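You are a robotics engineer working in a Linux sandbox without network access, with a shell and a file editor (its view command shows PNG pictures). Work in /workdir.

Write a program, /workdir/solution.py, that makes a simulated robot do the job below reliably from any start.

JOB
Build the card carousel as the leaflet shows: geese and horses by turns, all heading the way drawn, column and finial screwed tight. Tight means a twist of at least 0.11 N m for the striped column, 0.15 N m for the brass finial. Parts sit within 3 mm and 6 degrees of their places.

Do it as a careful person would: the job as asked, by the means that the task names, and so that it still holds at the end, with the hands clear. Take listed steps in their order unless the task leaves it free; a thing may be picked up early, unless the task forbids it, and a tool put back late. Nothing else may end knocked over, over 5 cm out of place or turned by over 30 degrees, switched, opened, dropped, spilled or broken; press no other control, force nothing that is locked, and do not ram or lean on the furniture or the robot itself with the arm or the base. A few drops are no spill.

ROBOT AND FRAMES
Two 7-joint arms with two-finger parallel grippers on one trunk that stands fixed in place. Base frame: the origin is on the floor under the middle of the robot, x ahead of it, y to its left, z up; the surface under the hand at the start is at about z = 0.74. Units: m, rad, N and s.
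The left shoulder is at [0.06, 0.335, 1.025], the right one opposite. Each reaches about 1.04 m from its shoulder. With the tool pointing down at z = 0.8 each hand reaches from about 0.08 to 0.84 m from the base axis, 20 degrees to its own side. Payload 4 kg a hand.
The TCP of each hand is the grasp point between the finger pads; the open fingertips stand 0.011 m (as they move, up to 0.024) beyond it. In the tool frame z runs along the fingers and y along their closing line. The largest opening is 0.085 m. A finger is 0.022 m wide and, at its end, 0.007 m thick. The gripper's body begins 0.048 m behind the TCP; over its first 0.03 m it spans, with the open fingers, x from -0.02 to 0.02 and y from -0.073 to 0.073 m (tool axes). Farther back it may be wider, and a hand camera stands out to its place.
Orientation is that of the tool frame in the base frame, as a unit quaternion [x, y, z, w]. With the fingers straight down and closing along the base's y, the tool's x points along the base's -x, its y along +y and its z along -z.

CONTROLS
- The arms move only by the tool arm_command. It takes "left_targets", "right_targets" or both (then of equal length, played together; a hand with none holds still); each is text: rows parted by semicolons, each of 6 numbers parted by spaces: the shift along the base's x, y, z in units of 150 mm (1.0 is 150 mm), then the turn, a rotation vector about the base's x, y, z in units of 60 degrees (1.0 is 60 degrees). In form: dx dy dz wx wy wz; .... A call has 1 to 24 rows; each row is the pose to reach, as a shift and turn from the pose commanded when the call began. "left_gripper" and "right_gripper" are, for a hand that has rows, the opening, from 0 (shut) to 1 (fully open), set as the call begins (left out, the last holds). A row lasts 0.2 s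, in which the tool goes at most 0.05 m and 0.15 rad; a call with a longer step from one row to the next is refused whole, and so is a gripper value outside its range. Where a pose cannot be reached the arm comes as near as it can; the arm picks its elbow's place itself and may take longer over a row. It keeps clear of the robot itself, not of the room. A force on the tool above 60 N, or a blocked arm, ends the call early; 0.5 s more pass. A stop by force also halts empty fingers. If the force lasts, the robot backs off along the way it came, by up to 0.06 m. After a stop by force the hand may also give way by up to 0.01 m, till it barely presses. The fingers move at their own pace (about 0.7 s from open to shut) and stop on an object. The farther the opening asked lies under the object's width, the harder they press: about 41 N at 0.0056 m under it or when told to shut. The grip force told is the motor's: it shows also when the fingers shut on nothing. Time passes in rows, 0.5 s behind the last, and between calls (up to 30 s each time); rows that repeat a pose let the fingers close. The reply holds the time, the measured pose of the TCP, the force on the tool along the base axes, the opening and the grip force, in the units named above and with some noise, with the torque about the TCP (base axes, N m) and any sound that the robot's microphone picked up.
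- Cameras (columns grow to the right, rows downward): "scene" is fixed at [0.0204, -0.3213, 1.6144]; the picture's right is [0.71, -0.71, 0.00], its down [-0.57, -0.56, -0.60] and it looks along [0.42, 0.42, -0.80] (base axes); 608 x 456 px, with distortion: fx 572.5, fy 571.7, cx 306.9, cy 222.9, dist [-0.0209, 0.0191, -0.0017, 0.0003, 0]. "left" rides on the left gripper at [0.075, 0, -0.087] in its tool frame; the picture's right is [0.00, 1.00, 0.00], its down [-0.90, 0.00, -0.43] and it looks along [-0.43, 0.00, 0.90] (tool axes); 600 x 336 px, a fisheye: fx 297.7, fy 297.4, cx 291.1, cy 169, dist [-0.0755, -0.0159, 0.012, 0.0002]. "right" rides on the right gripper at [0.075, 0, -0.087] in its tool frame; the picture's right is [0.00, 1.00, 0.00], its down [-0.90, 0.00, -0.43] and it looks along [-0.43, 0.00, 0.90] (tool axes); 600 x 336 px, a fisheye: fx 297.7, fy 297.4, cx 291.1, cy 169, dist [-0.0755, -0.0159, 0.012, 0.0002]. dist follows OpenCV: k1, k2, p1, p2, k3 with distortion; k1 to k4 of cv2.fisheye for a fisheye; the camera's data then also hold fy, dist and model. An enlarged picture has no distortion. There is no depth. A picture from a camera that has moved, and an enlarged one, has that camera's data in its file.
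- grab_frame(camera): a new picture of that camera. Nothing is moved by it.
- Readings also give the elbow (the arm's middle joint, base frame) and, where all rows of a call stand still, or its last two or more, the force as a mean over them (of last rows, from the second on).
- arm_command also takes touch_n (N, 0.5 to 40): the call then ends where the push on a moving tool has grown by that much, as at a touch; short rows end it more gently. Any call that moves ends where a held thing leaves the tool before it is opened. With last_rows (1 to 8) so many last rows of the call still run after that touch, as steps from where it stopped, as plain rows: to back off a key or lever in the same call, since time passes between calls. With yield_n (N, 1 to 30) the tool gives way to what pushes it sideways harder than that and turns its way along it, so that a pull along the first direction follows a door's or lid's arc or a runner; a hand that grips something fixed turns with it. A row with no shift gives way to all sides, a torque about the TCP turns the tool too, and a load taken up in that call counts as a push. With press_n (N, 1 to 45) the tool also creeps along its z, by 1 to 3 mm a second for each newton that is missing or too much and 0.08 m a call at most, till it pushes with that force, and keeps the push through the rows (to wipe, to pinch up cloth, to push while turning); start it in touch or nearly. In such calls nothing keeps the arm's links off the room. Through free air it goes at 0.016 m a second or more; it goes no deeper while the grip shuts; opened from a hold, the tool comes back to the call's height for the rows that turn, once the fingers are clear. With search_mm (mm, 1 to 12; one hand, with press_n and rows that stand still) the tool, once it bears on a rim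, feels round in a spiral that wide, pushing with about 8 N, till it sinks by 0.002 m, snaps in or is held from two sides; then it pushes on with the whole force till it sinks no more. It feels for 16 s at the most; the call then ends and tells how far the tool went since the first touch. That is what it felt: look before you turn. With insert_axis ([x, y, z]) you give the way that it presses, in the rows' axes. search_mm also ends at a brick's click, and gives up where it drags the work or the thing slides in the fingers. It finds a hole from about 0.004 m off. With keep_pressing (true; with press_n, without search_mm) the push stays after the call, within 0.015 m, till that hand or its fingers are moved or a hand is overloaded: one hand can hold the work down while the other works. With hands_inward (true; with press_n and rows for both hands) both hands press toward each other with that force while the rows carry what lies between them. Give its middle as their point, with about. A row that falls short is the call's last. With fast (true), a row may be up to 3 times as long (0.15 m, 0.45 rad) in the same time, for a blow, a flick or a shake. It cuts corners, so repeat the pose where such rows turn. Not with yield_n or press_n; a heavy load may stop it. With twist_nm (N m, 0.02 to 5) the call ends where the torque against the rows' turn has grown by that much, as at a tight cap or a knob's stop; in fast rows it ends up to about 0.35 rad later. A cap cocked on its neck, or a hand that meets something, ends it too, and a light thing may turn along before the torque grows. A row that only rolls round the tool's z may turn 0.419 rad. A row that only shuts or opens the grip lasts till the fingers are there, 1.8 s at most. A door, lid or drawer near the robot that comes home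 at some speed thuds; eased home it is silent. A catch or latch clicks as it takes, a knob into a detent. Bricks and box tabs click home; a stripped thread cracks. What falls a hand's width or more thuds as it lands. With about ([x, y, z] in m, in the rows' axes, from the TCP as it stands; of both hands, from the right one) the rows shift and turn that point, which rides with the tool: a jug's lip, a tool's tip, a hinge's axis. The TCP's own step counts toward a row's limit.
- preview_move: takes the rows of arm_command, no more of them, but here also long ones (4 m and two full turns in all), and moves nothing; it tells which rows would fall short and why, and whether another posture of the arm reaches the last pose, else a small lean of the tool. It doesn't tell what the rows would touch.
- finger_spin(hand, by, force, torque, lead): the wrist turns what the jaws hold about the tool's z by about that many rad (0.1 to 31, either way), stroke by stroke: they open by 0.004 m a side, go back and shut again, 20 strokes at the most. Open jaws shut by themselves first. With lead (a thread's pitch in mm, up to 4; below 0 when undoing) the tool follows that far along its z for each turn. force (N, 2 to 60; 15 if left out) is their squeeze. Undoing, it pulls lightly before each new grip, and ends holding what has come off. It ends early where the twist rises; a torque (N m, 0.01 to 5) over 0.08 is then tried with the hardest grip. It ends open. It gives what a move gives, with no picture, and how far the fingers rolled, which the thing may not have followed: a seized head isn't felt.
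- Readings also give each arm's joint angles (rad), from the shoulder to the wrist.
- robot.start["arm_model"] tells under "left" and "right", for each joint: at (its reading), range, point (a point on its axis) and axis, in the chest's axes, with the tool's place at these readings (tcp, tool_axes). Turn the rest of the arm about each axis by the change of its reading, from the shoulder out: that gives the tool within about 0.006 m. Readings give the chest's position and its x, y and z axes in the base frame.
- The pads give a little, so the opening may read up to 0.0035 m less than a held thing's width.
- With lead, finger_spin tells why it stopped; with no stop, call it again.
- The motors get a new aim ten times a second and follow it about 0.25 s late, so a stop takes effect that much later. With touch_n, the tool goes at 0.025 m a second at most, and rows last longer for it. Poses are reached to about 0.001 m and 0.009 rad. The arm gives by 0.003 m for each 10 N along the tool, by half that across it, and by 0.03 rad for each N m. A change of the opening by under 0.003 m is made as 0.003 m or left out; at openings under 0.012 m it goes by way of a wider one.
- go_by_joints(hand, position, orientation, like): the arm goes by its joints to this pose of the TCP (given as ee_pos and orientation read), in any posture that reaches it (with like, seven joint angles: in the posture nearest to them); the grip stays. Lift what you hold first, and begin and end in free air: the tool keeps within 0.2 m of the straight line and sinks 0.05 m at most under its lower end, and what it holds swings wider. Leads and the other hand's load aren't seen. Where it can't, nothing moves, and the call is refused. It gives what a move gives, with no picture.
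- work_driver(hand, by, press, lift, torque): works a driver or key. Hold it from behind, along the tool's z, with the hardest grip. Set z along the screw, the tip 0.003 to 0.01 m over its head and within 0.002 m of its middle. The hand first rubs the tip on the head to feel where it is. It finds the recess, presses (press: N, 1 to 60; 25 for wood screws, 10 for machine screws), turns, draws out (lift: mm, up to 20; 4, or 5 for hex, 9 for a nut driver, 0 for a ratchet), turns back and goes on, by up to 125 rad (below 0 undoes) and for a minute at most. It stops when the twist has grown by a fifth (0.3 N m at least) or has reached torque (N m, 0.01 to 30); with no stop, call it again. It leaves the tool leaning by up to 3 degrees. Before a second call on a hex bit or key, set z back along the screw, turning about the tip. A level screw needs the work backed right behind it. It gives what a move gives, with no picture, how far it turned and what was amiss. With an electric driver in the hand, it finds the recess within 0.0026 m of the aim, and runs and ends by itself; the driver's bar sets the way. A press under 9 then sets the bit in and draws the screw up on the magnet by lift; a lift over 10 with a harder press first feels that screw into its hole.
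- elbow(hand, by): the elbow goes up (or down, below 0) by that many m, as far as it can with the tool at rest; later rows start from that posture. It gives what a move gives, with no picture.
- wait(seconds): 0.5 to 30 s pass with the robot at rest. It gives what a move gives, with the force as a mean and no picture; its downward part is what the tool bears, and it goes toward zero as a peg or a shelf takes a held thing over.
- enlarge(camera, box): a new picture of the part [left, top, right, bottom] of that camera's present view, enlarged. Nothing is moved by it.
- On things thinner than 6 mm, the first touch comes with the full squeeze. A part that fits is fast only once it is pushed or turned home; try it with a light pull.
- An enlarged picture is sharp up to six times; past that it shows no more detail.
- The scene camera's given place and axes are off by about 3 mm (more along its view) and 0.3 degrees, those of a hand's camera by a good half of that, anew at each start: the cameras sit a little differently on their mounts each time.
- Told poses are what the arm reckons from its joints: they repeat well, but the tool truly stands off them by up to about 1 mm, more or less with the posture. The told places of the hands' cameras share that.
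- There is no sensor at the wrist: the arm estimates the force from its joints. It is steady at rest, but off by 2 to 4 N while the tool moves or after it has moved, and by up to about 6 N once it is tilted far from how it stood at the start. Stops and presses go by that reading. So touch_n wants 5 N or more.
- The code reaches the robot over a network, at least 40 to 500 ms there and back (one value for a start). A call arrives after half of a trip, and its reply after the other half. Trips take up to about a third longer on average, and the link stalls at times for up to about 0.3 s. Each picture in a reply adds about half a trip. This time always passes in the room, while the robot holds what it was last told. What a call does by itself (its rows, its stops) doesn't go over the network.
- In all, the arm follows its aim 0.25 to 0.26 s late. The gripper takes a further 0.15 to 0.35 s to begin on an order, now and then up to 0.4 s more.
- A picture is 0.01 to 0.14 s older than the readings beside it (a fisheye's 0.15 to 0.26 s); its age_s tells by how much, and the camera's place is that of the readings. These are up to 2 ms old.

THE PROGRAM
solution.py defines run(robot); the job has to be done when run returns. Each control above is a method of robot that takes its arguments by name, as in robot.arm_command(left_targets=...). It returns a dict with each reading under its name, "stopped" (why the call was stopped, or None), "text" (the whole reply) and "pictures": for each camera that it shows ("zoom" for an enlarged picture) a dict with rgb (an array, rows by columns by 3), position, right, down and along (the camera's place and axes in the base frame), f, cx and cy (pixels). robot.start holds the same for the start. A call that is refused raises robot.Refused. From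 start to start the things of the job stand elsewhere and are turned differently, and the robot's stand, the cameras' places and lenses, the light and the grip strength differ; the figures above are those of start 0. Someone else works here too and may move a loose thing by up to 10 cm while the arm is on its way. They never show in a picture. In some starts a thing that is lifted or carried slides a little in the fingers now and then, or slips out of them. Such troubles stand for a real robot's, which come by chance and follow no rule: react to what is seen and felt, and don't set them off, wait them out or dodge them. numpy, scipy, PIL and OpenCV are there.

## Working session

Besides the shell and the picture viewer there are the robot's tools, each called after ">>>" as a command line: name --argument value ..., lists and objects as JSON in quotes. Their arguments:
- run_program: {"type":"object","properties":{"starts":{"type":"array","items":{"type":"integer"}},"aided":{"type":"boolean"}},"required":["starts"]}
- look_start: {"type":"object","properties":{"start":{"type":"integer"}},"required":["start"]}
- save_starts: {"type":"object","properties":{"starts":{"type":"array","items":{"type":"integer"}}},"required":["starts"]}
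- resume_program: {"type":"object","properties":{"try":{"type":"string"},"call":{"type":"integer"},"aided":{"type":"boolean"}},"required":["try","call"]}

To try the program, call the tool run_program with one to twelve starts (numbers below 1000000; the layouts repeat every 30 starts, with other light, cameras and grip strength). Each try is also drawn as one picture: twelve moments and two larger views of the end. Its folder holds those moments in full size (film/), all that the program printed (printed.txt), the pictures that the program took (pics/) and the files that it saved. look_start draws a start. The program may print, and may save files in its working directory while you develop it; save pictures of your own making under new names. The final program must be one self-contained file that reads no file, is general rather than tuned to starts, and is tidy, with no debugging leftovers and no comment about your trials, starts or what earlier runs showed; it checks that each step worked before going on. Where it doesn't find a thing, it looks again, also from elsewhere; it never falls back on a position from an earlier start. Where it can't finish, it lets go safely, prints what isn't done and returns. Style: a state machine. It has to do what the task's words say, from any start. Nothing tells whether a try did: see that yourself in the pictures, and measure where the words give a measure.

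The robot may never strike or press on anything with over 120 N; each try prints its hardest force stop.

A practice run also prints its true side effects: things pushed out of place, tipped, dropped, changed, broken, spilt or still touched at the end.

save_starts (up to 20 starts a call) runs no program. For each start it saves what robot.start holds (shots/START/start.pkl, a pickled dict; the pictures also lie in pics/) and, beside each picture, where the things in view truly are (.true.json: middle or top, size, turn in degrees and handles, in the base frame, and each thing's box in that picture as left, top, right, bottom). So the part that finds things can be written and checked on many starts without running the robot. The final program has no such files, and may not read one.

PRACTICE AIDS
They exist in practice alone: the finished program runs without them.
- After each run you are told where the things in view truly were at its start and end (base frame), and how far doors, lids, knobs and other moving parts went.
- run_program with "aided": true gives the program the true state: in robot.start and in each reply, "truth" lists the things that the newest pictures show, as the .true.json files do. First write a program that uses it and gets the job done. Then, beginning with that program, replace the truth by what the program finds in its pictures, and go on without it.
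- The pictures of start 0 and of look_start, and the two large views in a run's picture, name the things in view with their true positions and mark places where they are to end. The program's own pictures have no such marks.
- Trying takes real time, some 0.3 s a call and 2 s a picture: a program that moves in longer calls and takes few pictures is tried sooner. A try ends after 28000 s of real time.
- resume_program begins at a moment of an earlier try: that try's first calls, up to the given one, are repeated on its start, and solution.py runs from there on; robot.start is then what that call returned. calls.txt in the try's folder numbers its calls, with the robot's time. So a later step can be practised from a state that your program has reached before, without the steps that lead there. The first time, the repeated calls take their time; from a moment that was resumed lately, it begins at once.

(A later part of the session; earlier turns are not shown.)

```bash
cd /workdir && ls && wc -l src/*.py && ls tools
```

```text
out
pics
runs
shots
solution.py
src
start0
tools
  181 src/00_head.py
  218 src/10_vision.py
  130 src/15_survey.py
  120 src/20_shapes.py
  201 src/25_kinds.py
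  172 src/30_hand.py
  168 src/35_room.py
  146 src/40_plan.py
  431 src/50_job.py
 1767 total
__pycache__
build.sh
dev.py
devhook.py
dry.py
ed.py
fit0.py
lg.sh
lib.py
mont.py
raw.py
sol.sh
st.sh
sv.py
tab.py
warp.py
xf.py
xp.py
```

```bash
cd /workdir && cat src/00_head.py src/10_vision.py
```

```text
"""Builds the card carousel of the leaflet, with two arms and their hand cameras.

The program is a state machine that takes each part of the leaflet through the states PICK, MOUNT,
SCREW and CHECK. Parts are spotted by their colours in wide pictures and measured by their outlines
in enlarged ones. A state that does not work out raises Trouble, which leads to RECOVER.

Lengths are in metres and angles in radians, in the robot's base frame.
"""
from collections import Counter
from dataclasses import dataclass, field
from enum import Enum, auto
from functools import lru_cache
from typing import Callable

import cv2
import numpy as np
from scipy.ndimage import gaussian_filter1d
from scipy.optimize import least_squares
from scipy.spatial.transform import Rotation

MM = 0.001
DEG = np.pi / 180
EX, EY, EZ = np.eye(3)

# The workplace.
TABLE_Z, MAT_Z = 0.740, 0.749
MAT_HALF = np.array([165, 390]) * MM
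LEAFLET_HALF_WIDTH, LEAFLET_LENGTH, LEAFLET_LEAN = 210 * MM, 305 * MM, 30 * DEG
HOLDER_TOP = MAT_Z + 11 * MM

# The kit.
BASE_RADIUS, BASE_HEIGHT, BASE_BEVEL = 76 * MM, 20 * MM, 2 * MM
SHAFT_RADIUS, SHAFT_BEVEL, SPINDLE_LENGTH, BORE_RADIUS = 4 * MM, 1 * MM, 43 * MM, 4.5 * MM
WASHER_RADIUS, WASHER_HEIGHT = 16 * MM, 4 * MM
DECK_RADIUS, DECK_HEIGHT, DECK_HUB_RADIUS, DECK_HUB_HEIGHT = 70 * MM, 10 * MM, 15 * MM, 16 * MM
SLOT_CIRCLE, SLOT_LENGTH, SLOT_WIDTH = 52 * MM, 14.6 * MM, 3.3 * MM
COLUMN_RADIUS, COLUMN_HEIGHT, ROD_LENGTH = 15 * MM, 78 * MM, 53 * MM
CANOPY_RADIUS, CANOPY_RIM, CANOPY_HEIGHT = 77.8 * MM, 8 * MM, 48 * MM
CANOPY_HUB_RADIUS, CANOPY_HUB_HEIGHT = 12 * MM, 14 * MM
FINIAL_RADIUS, FINIAL_WAIST, FINIAL_HEIGHT = 12 * MM, 14 * MM, 27 * MM
FINIAL_TOP_RADIUS, FINIAL_BORE = 7 * MM, 2.75 * MM
FIGURE_HEIGHT, FIGURE_THICKNESS, TAB_LENGTH = 92 * MM, 3 * MM, 9.6 * MM
FLAG_RADIUS, FLAG_LENGTH = 2.5 * MM, 57 * MM

# Heights in the finished carousel.
BASE_TOP = MAT_Z + BASE_HEIGHT
SPINDLE_TOP = BASE_TOP + SPINDLE_LENGTH
DECK_TOP = BASE_TOP + WASHER_HEIGHT + DECK_HEIGHT
COLUMN_TOP = DECK_TOP + DECK_HUB_HEIGHT + 0.5 * MM + COLUMN_HEIGHT
ROD_TOP = COLUMN_TOP + ROD_LENGTH
CANOPY_TOP = ROD_TOP - 10.5 * MM
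FINIAL_TOP = CANOPY_TOP + FINIAL_HEIGHT
FLAG_DEPTH = 13 * MM
THREAD_LENGTH = 3.5 * MM

# The robot.
SHOULDER = {"left": np.array([0.06, 0.335, 1.025]), "right": np.array([0.06, -0.335, 1.025])}
UPPER_ARM, FOREARM, WRIST_TO_TCP = 0.4207, 0.3144, 0.3095
FULL_OPENING, FINGER_WIDTH = 85 * MM, 22 * MM


class Trouble(Exception):
    """A step did not work out."""


# ---------------------------------------------------------------- geometry

def unit(v):
    return np.asarray(v, float) / np.linalg.norm(v, axis=-1, keepdims=True)


def dot(a, b):
    return (a * b).sum(-1)


def heading(angle):
    """The level unit vector at this angle from the base's x."""
    return np.array([np.cos(angle), np.sin(angle), 0.0])


def bearing(v):
    return np.arctan2(v[1], v[0])


def wrap(angle, period=2 * np.pi):
    return (angle + period / 2) % period - period / 2


def angle_about(axis, a, b):
    """The angle from a to b, both square to the axis."""
    return np.arctan2(dot(np.cross(a, b), axis), dot(a, b))


def at_height(point, z):
    return np.array([point[0], point[1], z])


def level_distance(a, b):
    return np.hypot(a[0] - b[0], a[1] - b[1])


def turn(vector):
    """The rotation matrix of a rotation vector."""
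    return cv2.Rodrigues(np.asarray(vector, float))[0]


def turn_vector(matrix):
    return Rotation.from_matrix(matrix).as_rotvec()


def turn_onto(a, b):
    """The least rotation that takes direction a to direction b."""
    axis = np.cross(unit(a), unit(b))
    sine = np.linalg.norm(axis)
    return turn(axis / max(sine, 1e-12) * np.arctan2(sine, unit(a) @ unit(b)))


def tool_axes(yaw, tilt=0.0):
    """Fingers down, camera towards the robot; leant by tilt to the camera's side, then yawed."""
    return turn(yaw * EZ) @ turn(-tilt * EY) @ np.diag([-1.0, 1.0, -1.0])


def millimetres(*values):
    return np.array(values, float) * MM


def degrees(start, stop, step):
    return np.arange(start, stop, step) * DEG


class Pose:
    """A rigid frame: its origin p and the matrix R whose columns are its axes."""

    def __init__(self, p=(0, 0, 0), R=np.eye(3)):
        self.p, self.R = np.array(p, float), np.array(R, float)

    @staticmethod
    def stack(poses):
        """Many poses as one, so that they can be multiplied from the right at once."""
        return Pose([pose.p for pose in poses], [pose.R for pose in poses])

    def __matmul__(self, other):
        return Pose(self.p + self.R @ other.p, self.R @ other.R)

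    def point(self, local):
        return self.p + np.asarray(local, float) @ self.R.T

    def inverse(self):
        return Pose(-self.R.T @ self.p, self.R.T)

    def shifted(self, by):
        return Pose(self.p + by, self.R)

    def turned(self, vector, pivot):
        rotation = turn(vector)
        return Pose(pivot + rotation @ (self.p - pivot), rotation @ self.R)

    def nudged(self, six):
        """Shifted and turned a little in its own axes."""
        return self @ Pose(six[:3], turn(six[3:]))

    def spun(self, angle):
        """Turned about the upright through its origin."""
        return self.turned(angle * EZ, self.p)

    def erect(self):
        """Turned the least way that makes z point up."""
        return Pose(self.p, turn_onto(self.R[:, 2], EZ) @ self.R)

    @property
    def lean(self):
        return np.arccos(np.clip(self.R[2, 2], -1, 1))

    @property
    def yaw(self):
        return bearing(self.R[:, 1]) - np.pi / 2


CAMERA = Pose([0.075, 0.0, -0.0877], np.array([[0, 1, 0], [-0.9028, 0, -0.43], [-0.43, 0, 0.9028]]).T)




# ---------------------------------------------------------------- pictures

def through_fisheye(local, distortion):
    """Where points in a fisheye camera's axes are seen, in focal lengths from the picture's middle."""
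    angle = np.minimum(np.arctan2(np.hypot(local[..., 0], local[..., 1]), local[..., 2]), 1.4)
    bent = angle * np.polyval(np.append(distortion[::-1], 1), angle ** 2)
    return bent[..., None] * unit(local[..., :2] + 1e-9)


class View:
    """A picture of a hand's camera, whole (a fisheye) or enlarged, with the poses of camera and tool."""

    def __init__(self, picture, mount_error):
        self.rgb = picture["rgb"].astype(np.float32)
        axes = np.array([picture["right"], picture["down"], picture["along"]]).T
        self.told = Pose(picture["position"], Rotation.from_matrix(axes).as_matrix())
        self.tool = self.told @ CAMERA.inverse()
        self.f = picture["f"]
        self.middle = np.array([picture["cx"], picture["cy"]])
        self.fisheye = picture["dist"] if picture.get("model") == "fisheye" else None
        self.set_mount(mount_error)

    def set_mount(self, mount_error):
        self.camera = self.told.nudged(mount_error)
        self.eye = self.camera.p

    def project(self, points):
        local = (np.asarray(points) - self.eye) @ self.camera.R
        if self.fisheye is not None:
            return self.f * through_fisheye(local, self.fisheye) + self.middle
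        return self.f * local[..., :2] / np.maximum(local[..., 2:], 1e-3) + self.middle

    def pixels_per_metre(self, point):
        return self.f / max((point - self.eye) @ self.camera.R[:, 2], 1e-3)

    def sample(self, pixels, image=None):
        """The values at these pixels; NaN outside the picture."""
        image = self.rgb if image is None else image
        flat = np.asarray(pixels, np.float32).reshape(-1, 2)
        padded = np.pad(flat, ((0, -len(flat) % 1024), (0, 0))).reshape(-1, 1024, 2)
        values = cv2.remap(image, padded, None, cv2.INTER_LINEAR, borderValue=(np.nan,) * 4)
        return values.reshape((-1,) + image.shape[2:])[:len(flat)].reshape(np.shape(pixels)[:-1] + image.shape[2:])

    def colours(self, points):
        return self.sample(self.project(points))

    def blind(self, points):
        """Takes out of the picture what lies behind the body that these points span."""
        ahead = points[(points - self.eye) @ self.camera.R[:, 2] > 10 * MM]
        hidden = np.zeros(self.rgb.shape[:2], np.uint8)
        if len(ahead) > 2:
            cv2.fillConvexPoly(hidden, cv2.convexHull(self.project(ahead).astype(np.int32)), 1)
        self.rgb[hidden > 0] = np.nan


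# ---------------------------------------------------------------- outlines
# An outline is an array (n, 2, 3): points on the edges of a part, each with its edge's direction.
# A shape is a function that gives a part's outline as an eye sees it, both in the part's frame.

def arc(centre, radius, count, start=0.0, end=2 * np.pi):
    angle = start + (np.arange(count) + 0.5) * (end - start) / count
    outward = np.stack([np.cos(angle), np.sin(angle), 0 * angle], 1)
    return np.stack([np.asarray(centre) + radius * outward, np.cross(EZ, outward)], 1)


def circle(z, radius, count):
    return arc(z * EZ, radius, count)


def line(a, b, count):
    a, b = np.asarray(a, float), np.asarray(b, float)
    share = (np.arange(count)[:, None] + 0.5) / count
    return np.stack([a + share * (b - a), np.tile(unit(b - a), (count, 1))], 1)


def polygon(corners, spacing):
    """The edges from corner to corner."""
    return np.concatenate([line(a, b, max(1, int(np.linalg.norm(b - a) / spacing)))
                           for a, b in zip(corners[:-1], corners[1:])])


def flanks(eye, radius, low, high, count):
    """The two sides of a cylinder about z, as seen from the eye; none if it is seen end on."""
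    off_axis = np.hypot(eye[0], eye[1])
    if off_axis < radius + 0.1 * abs(eye[2] - high):
        return np.zeros((0, 2, 3))
    sides = [radius * heading(bearing(eye) + sign * np.arccos(radius / off_axis)) for sign in (-1, 1)]
    return np.concatenate([line(side + low * EZ, side + high * EZ, count) for side in sides])


def facing_arc(eye, z, radius, count, far=False, half_span=75 * DEG):
    """The part of a circle about z that is nearest to the eye, or farthest from it."""
    middle = bearing(eye) + (np.pi if far else 0.0)
    return arc(z * EZ, radius, count, middle - half_span, middle + half_span)


def upper_rim(eye, z, radius, count):
    """The upper rim of a cylinder about z: all of it if the eye is well above it, else its near side."""
    from_above = eye[2] - z > 0.4 * np.hypot(eye[0], eye[1])
    return circle(z, radius, 2 * count) if from_above else facing_arc(eye, z, radius, count)


def placed(outline, pose):
    return np.stack([pose.point(outline[:, 0]), outline[:, 1] @ pose.R.T], 1)


def moved(shape, pose):
    back = pose.inverse()
    return lambda eye: placed(shape(back.point(eye)), pose)


def raised(shape, z):
    return moved(shape, Pose(z * EZ))


def joined(*shapes):
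    return lambda eye: np.concatenate([shape(eye) for shape in shapes])


def seen_outline(shape, pose, view):
    return moved(shape, pose)(view.eye)


def image_normals(view, outline):
    pixels = view.project(outline[:, 0])
    along = unit(view.project(outline[:, 0] + 1e-4 * outline[:, 1]) - pixels + 1e-12)
    return pixels, along, np.stack([along[:, 1], -along[:, 0]], 1)


class Edges:
    """For each point of an outline, the picture's edge that lies across it within reach (pixels)."""

    def __init__(self, view, outline, reach):
        pixels, along, self.normals = image_normals(view, outline)
        steps = np.arange(-reach - 2.5, reach + 2.51, 0.5)
        grid = (pixels[:, None, None] + steps[:, None, None] * self.normals[:, None, None]
                + np.array([-1.5, 0, 1.5])[:, None] * along[:, None, None])
        profile = np.sqrt(view.sample(grid).mean(2) + 8)
        slope = np.linalg.norm(gaussian_filter1d(profile, 2, axis=1, order=1), axis=2)[:, 4:-4]
        steps = steps[4:-4]
        self.in_view = np.isfinite(slope).all(1)
        slope = np.nan_to_num(slope)
        peak = (slope[:, 1:-1] >= slope[:, :-2]) & (slope[:, 1:-1] > slope[:, 2:])
        merit = peak * np.minimum(slope[:, 1:-1], 0.5) * (1 - 0.5 * (steps[1:-1] / reach) ** 2)
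        best, rows = merit.argmax(1) + 1, np.arange(len(pixels))
        before, top, after = (slope[rows, best + k] for k in (-1, 0, 1))
        offset = steps[best] + 0.25 * (before - after) / np.minimum(before - 2 * top + after, -1e-9)
        self.found = self.in_view & peak.any(1) & (top > 0.05)
        self.pixels = pixels + np.where(self.found, offset, 0)[:, None] * self.normals

    def misfit(self, view, outline):
        return ((view.project(outline[:, 0]) - self.pixels) * self.normals).sum(1)[self.found]


def fit(view, shape, pose, freedom, frame=None):
    """Fits a part's outline to the picture's edges.

    freedom holds how far the pose may be off, as three shifts and three turns in the frame's axes
    and about its origin. Returns the pose and the share of the outline that has an edge on it.
    """
    frame = frame or Pose(pose.p)
    freedom = np.asarray(freedom, float)
    free = freedom > 0
    in_frame = frame.inverse() @ pose

    def posed(values):
        six = np.zeros(6)
        six[free] = values * freedom[free]
        return frame.nudged(six) @ in_frame

    def misfits(values):
        return edges.misfit(view, placed(outline, posed(values)))

    values, scale = np.zeros(free.sum()), view.pixels_per_metre(pose.p)
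    for reach in (1.5 * MM, 0.7 * MM, 0.4 * MM):
        span = max(2.0, np.ceil(reach * scale))
        outline = shape(posed(values).inverse().point(view.eye))
        edges = Edges(view, placed(outline, posed(values)), span)
        values = least_squares(lambda x: np.append(misfits(x) / max(0.5, 0.2 * span), x), values,
                               loss="cauchy", max_nfev=25).x
    on_edge = np.abs(misfits(values)) < max(0.9, 0.2 * MM * scale)
    return posed(values), on_edge.sum() / max(edges.in_view.sum(), 0.6 * len(outline))


def grid(step, *spans):
    """Shifts on a grid that reaches to either side along each of the spanning vectors."""
    shifts = np.zeros((1, 3))
    for span in spans:
        count = round(np.linalg.norm(span) / step)
        shifts = (shifts[:, None] + np.arange(-count, count + 1)[:, None] * step * unit(span)).reshape(-1, 3)
    return shifts


def slide(view, shape, poses, step, spans, blank=None):
    """Shifts a part's outline from each of the poses over a grid, to where it lies best on the edges.

    blank is a further outline, on which no edges should lie.
    """
    blur = max(1.0, 0.5 * step * view.pixels_per_metre(poses[0].p))
    smooth = cv2.GaussianBlur(np.sqrt(view.rgb + 8), (0, 0), blur)
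    across, down = (cv2.Sobel(smooth, cv2.CV_32F, dx, 1 - dx) * blur / 8 for dx in (1, 0))
    shifts = grid(step, *spans)

    def on_edges(outline):
        normals = image_normals(view, outline)[2]
        pixels = view.project(outline[:, 0] + shifts[:, None])
        slope = view.sample(pixels, across) * normals[:, :1] + view.sample(pixels, down) * normals[:, 1:]
        strength = np.nan_to_num(np.linalg.norm(slope, axis=2))
        return (strength / (strength + 0.3)).mean(1)

    scores = np.array([on_edges(seen_outline(shape, pose, view))
                       - (0.4 * on_edges(seen_outline(blank, pose, view)) if blank else 0) for pose in poses])
    which, where = np.unravel_index(scores.argmax(), scores.shape)
    return poses[which].shifted(shifts[where])
```

```bash
cd /workdir && cat src/15_survey.py src/20_shapes.py
```

```text
# ---------------------------------------------------------------- the survey

WORK_AREA = ((0.13, 0.97), (-0.60, 0.56))
CELL = 2 * MM
PLAIN_TINTS = [(0.07, -0.02), (0.16, -0.165), (-0.35, -0.05)]  # of paper, table and base


def above(value, limit, softness=0.05):
    return np.clip(0.5 + (value - limit) / (2 * softness), 0, 1)


def tints(rgb):
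    """Lightness, and red and blue against green, all as logarithms."""
    logs = np.log(rgb + 5)
    return logs.mean(-1), logs[..., 0] - logs[..., 1], logs[..., 2] - logs[..., 1]


def colour_cast(views):
    """A camera's colour cast: the shift that lays the tints of paper, table and base on ones that it often sees."""
    rgb = np.concatenate([v.rgb[(unhidden(v) > 0) & (np.abs(v.rgb.max(2) - 165) < 85)] for v in views])
    bins = np.arange(-1.005, 1, 0.01)
    often = np.log1p(cv2.GaussianBlur(np.histogram2d(*tints(rgb)[1:], [bins, bins])[0], (0, 0), 1))
    casts = grid(0.01, 0.2 * EX, 0.2 * EY)[:, :2]
    return casts[sum(often[tuple(np.digitize(casts + tint, bins).T - 1)] for tint in PLAIN_TINTS).argmax()]


def unhidden(view):
    """1 where a whole picture shows the room, 0 at the open fingers and the dark border."""
    down, across = np.indices(view.rgb.shape[:2]) - view.middle[::-1, None, None]
    fingers = (down > 0.1 * view.f) & (np.abs(across) > 0.27 * view.f)
    return (~fingers & (np.hypot(across, down) < 0.9 * view.f)).astype(np.float32)


def colour_layers(view, cast):
    """For each colour of the kit, how far each pixel shows it."""
    light, red, blue = tints(view.rgb)
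    red, blue = red - cast[0], blue - cast[1]
    lit = above(view.rgb.max(2), 30, 10) * unhidden(view)
    green = above(-red, 0.12) * above(-blue, -0.1) * above(blue, -0.25) * lit
    mat_light = np.median(light[green > 0.5]) if (green > 0.5).any() else 0.0
    layers = {
        "green": green,
        "mint": green * above(light - mat_light - 2.5 * (red + 0.23), 0.38, 0.12),
        "blue": above(blue, 0.12) * above(blue - red, 0.2),
        "red": above(red, 0.42, 0.1) * above(blue, -0.02),
        "pink": above(red, 0.16) * above(blue, -0.08),
        "white": above(-np.abs(red), -0.14) * above(-np.abs(blue), -0.13),
        "wood": above(red, 0.02) * above(-blue, 0.1),
        "yellow": above(red, -0.02) * above(-blue, 0.2) * above(-blue - red, 0.02),
        "gold": above(red, -0.02) * above(-blue, 0.4, 0.12) * above(-blue - red, 0.15),
    }
    return {"any": unhidden(view), **{name: (layer * lit).astype(np.float32) for name, layer in layers.items()}}


def any_of(layers, colours):
    return np.minimum(sum(layers[colour] for colour in colours.split()), 1)


class Patch:
    """Points of a part, of which at least a share show one of some colours (or, if not wanted, none of them)."""

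    def __init__(self, colours, points, share=1.0, wanted=True):
        self.colours, self.points = colours, np.atleast_2d(points)
        self.share, self.wanted = share, wanted

    def merit(self, share):
        """From the share of its points that show the colours."""
        return 0.02 + 0.98 * np.minimum((share if self.wanted else 1 - share) / self.share, 1)


class Survey:
    """Whole pictures from several places, laid together over the work area at any height."""

    def __init__(self, views, casts):
        self.views = views
        self.layers = [colour_layers(view, cast) for view, cast in zip(views, casts)]
        self.coarse = [np.arange(low, high, 4 * CELL) for low, high in WORK_AREA]
        self.size = tuple(4 * len(axis) for axis in self.coarse)
        self.corner = np.array([low for low, _ in WORK_AREA]) - 1.5 * CELL
        self.maps = {}

    def level(self, colours, z):
        """A map over x and y of how far these colours are seen at a height."""
        step = int(round((z - MAT_Z) / (4 * MM)))
        if (colours, step) not in self.maps:
            x, y = np.meshgrid(*self.coarse, indexing="ij")
            plane = np.stack([x, y, np.full_like(x, MAT_Z + step * 4 * MM)], -1)
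            shown, seen = np.zeros((2,) + self.size, np.float32)
            for view, layers in zip(self.views, self.layers):
                at = cv2.resize(view.project(plane).astype(np.float32), self.size[::-1])
                shown += cv2.remap(any_of(layers, colours), at, None, cv2.INTER_LINEAR)
                seen += cv2.remap(layers["any"], at, None, cv2.INTER_LINEAR)
            self.maps[colours, step] = (255 * shown / np.maximum(seen, 1)).astype(np.uint8)
        return self.maps[colours, step]

    def match(self, patches, pose):
        """A map of how well the patches fit, for every shift of the pose in x and y."""
        total = np.ones(self.size, np.float32)
        for patch in patches:
            shown, seen = np.zeros((2,) + self.size, np.uint16)
            for point in pose.point(patch.points):
                offsets = np.round(point[:2] / CELL).astype(int)
                to = tuple(slice(max(-k, 0), n - max(k, 0)) for k, n in zip(offsets, self.size))
                source = tuple(slice(max(k, 0), n - max(-k, 0)) for k, n in zip(offsets, self.size))
                shown[to] += self.level(patch.colours, point[2])[source]
                seen[to] += self.level("any", point[2])[source]
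            total *= patch.merit(shown / np.maximum(seen, np.float32(0.6 * 255 * len(patch.points))))
        return total

    def search(self, patches, attitudes, allowed=None, count=1, apart=30 * MM):
        """The best places of a part as (merit, pose), best first.

        attitudes are poses over the origin; allowed tells of points whether the part may be there.
        """
        best, which = np.zeros(self.size, np.float32), np.zeros(self.size, int)
        for k, attitude in enumerate(attitudes):
            merit = cv2.GaussianBlur(self.match(patches, attitude), (0, 0), 0.7)
            which[merit > best] = k
            best = np.maximum(best, merit)
        places = np.dstack([*(np.indices(self.size) * CELL + self.corner[:, None, None]), np.zeros(self.size)])
        if allowed:
            best[~allowed(places)] = 0
        found = []
        for _ in range(count):
            cell = np.unravel_index(best.argmax(), self.size)
            found.append((best[cell], attitudes[which[cell]].shifted(places[cell])))
            cv2.circle(best, (int(cell[1]), int(cell[0])), int(apart / CELL), 0, -1)
        return found




# ---------------------------------------------------------------- the parts' shapes
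# A part's origin is the middle of its foot, and its z points up as it is mounted.

def base_shape(eye):
    return circle(BASE_HEIGHT - BASE_BEVEL, BASE_RADIUS, 120)


def shaft_shape(eye):
    """The tip of the spindle or of the column's rod, with the origin at its end."""
    return np.concatenate([circle(-SHAFT_BEVEL, SHAFT_RADIUS, 20), flanks(eye, SHAFT_RADIUS, -10 * MM, -2 * MM, 8)])


def washer_shape(eye):
    return np.concatenate([circle(WASHER_HEIGHT, WASHER_RADIUS, 40), circle(WASHER_HEIGHT, BORE_RADIUS, 16)])


def slot_shape(eye):
    """A slot in the deck, in the frame of the figure that stands in it."""
    corners = np.array([(1, 1), (-1, 1), (-1, -1), (1, -1), (1, 1)]) * [SLOT_LENGTH / 2, SLOT_WIDTH / 2]
    return polygon(np.column_stack([corners, np.full(5, TAB_LENGTH)]), 2 * MM)


# The figures' seats in the deck's frame: they head anticlockwise, as seen from above.
SEATS = [Pose(SLOT_CIRCLE * heading(a) + (DECK_HEIGHT - TAB_LENGTH) * EZ).spun(a + np.pi / 2) for a in degrees(0, 360, 60)]


def disc_shape(eye):
    """The deck without its slots."""
    hub_top = DECK_HEIGHT + DECK_HUB_HEIGHT
    return np.concatenate([circle(DECK_HEIGHT, DECK_RADIUS, 70), circle(hub_top, DECK_HUB_RADIUS, 24)])


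deck_shape = joined(disc_shape, *[moved(slot_shape, seat) for seat in SEATS])


def column_shape(eye):
    tip = COLUMN_HEIGHT + ROD_LENGTH - SHAFT_BEVEL
    return np.concatenate([facing_arc(eye, 0, COLUMN_RADIUS, 12), flanks(eye, COLUMN_RADIUS, 0, COLUMN_HEIGHT, 16),
                           upper_rim(eye, COLUMN_HEIGHT, COLUMN_RADIUS, 12), upper_rim(eye, tip, SHAFT_RADIUS, 5),
                           flanks(eye, SHAFT_RADIUS, COLUMN_HEIGHT + 3 * MM, tip - MM, 10)])


def canopy_shape(eye):
    return np.concatenate([circle(CANOPY_RIM, CANOPY_RADIUS, 70), circle(CANOPY_HEIGHT, CANOPY_HUB_RADIUS, 24),
                           circle(CANOPY_HEIGHT, BORE_RADIUS, 12)])


def socket_shape(eye):
    """The finial's top with the hole for the flag, with the origin in the hole's mouth."""
    return np.concatenate([circle(0, FINIAL_TOP_RADIUS, 20), circle(0, FINIAL_BORE, 16)])


def finial_shape(eye):
    return np.concatenate([raised(socket_shape, FINIAL_HEIGHT)(eye), flanks(eye, FINIAL_RADIUS, 0, FINIAL_WAIST, 4),
                           facing_arc(eye, 0, FINIAL_RADIUS, 14)])


def in_plane(*corners):
    """Points in the plane of a flat part, from millimetres along its x and z."""
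    return np.array([(x, 0, z) for x, z in corners]) * MM


def card(corners, thickness=FIGURE_THICKNESS, spacing=2.5 * MM):
    """The shape of a flat piece; its edge runs anticlockwise through the corners, seen from -y."""
    edge = polygon(corners, spacing)

    def shape(eye):
        edge_seen = dot(np.cross(edge[:, 1], -EY), eye - edge[:, 0]) > 0
        return np.concatenate([placed(edge[edge_seen | (side * eye[1] > thickness / 2)], Pose(side * thickness / 2 * EY))
                               for side in (-1, 1)])
    return shape


def both_sides(corners):
    """The shapes of an edge on the x side of a figure's pole, and of its mirror image."""
    return card(corners, spacing=1.5 * MM), card(corners[::-1] * [-1, 1, 1], spacing=1.5 * MM)


lower_pole_shape = joined(*both_sides(in_plane((11, 9.6), (11, 14.6), (3.5, 14.6), (3.5, 37))))
upper_pole_shape = card(in_plane((3.5, 59), (3.5, 101.6), (-3.5, 101.6), (-3.5, 59)))
GOOSE_BODY = in_plane((-23, 58.6), (-19, 49.6), (-18.7, 46.6), (-16, 41.6), (-10, 38.6), (-2.5, 37.2), (5, 38.6),
                      (11, 42.1), (13.2, 47.1), (12.3, 50.6), (15, 57.6), (14.7, 65.1), (17.2, 66.6), (23, 67.4),
                      (16.5, 71.1), (13, 73), (9.5, 71.6), (8.2, 67.6), (8.5, 58.6), (7, 54.9), (4, 56.4), (-3, 57.2),
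                      (-10, 56.3), (-16, 52.9), (-23, 58.6))
HORSE_BODY = in_plane((-20.7, 42.4), (-16, 48.1), (-14, 44.6), (-20.3, 29.6), (-18.7, 27.6), (-13, 35.6), (-10.5, 42.9),
                      (-2, 41.3), (8, 43.1), (14, 40.1), (13.3, 31.9), (15.2, 30.3), (17, 31.6), (17.8, 41.1),
                      (12.5, 45.2), (13, 48.6), (12.7, 51.6), (15.2, 59.8), (20.7, 57.9), (23.3, 61.1), (21.5, 64.4),
                      (13.3, 69.3), (9.7, 74.1), (9.2, 67.1), (7.3, 64.6), (4.5, 56.3), (-2, 57.2), (-9, 56.3),
                      (-14.5, 53.6), (-17.5, 53.4), (-22.5, 44.4), (-20.7, 42.4))


def tab_shape(eye):
    """The foot of a figure, seen edge on."""
    side = np.sign(eye[0])
    tip = millimetres((5.5, -1.5, 2.5), (5.5, -0.6, 0), (5.5, 0.6, 0), (5.5, 1.5, 2.5)) * [side, 1, 1]
    tip[[0, 3], 0] = 7 * MM * side
    sides = [line(millimetres(11 * side, y, 9.6), millimetres(11 * side, y, 14.6), 5) for y in (-1.6, 1.6)]
    return np.concatenate([polygon(tip, 0.4 * MM)] + sides)


def beyond_tab(eye):
    """Where the sides of a figure seen edge on would run on, past its tab."""
    x = 5.5 * np.sign(eye[0])
    return np.concatenate([line(millimetres(x, y, -1), millimetres(x, y, -5), 5) for y in (-1.5, 1.5)])


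def flag_shape(eye):
    pennant = card(in_plane((2.5, 22.5), (25.5, 30.5), (2.5, 38.5)), 1.5 * MM, 2 * MM)
    return np.concatenate([flanks(eye, FLAG_RADIUS, 13 * MM, FLAG_LENGTH - 2 * MM, 14), pennant(eye),
                           facing_arc(eye, FLAG_LENGTH - MM, FLAG_RADIUS, 8, far=True)])


def flag_foot_shape(eye):
    return np.concatenate([flanks(eye, FLAG_RADIUS, 2 * MM, 20 * MM, 10), facing_arc(eye, MM, FLAG_RADIUS, 12)])


def beyond_flag_foot(eye):
    return flanks(eye, FLAG_RADIUS, -6 * MM, -2 * MM, 5)
```

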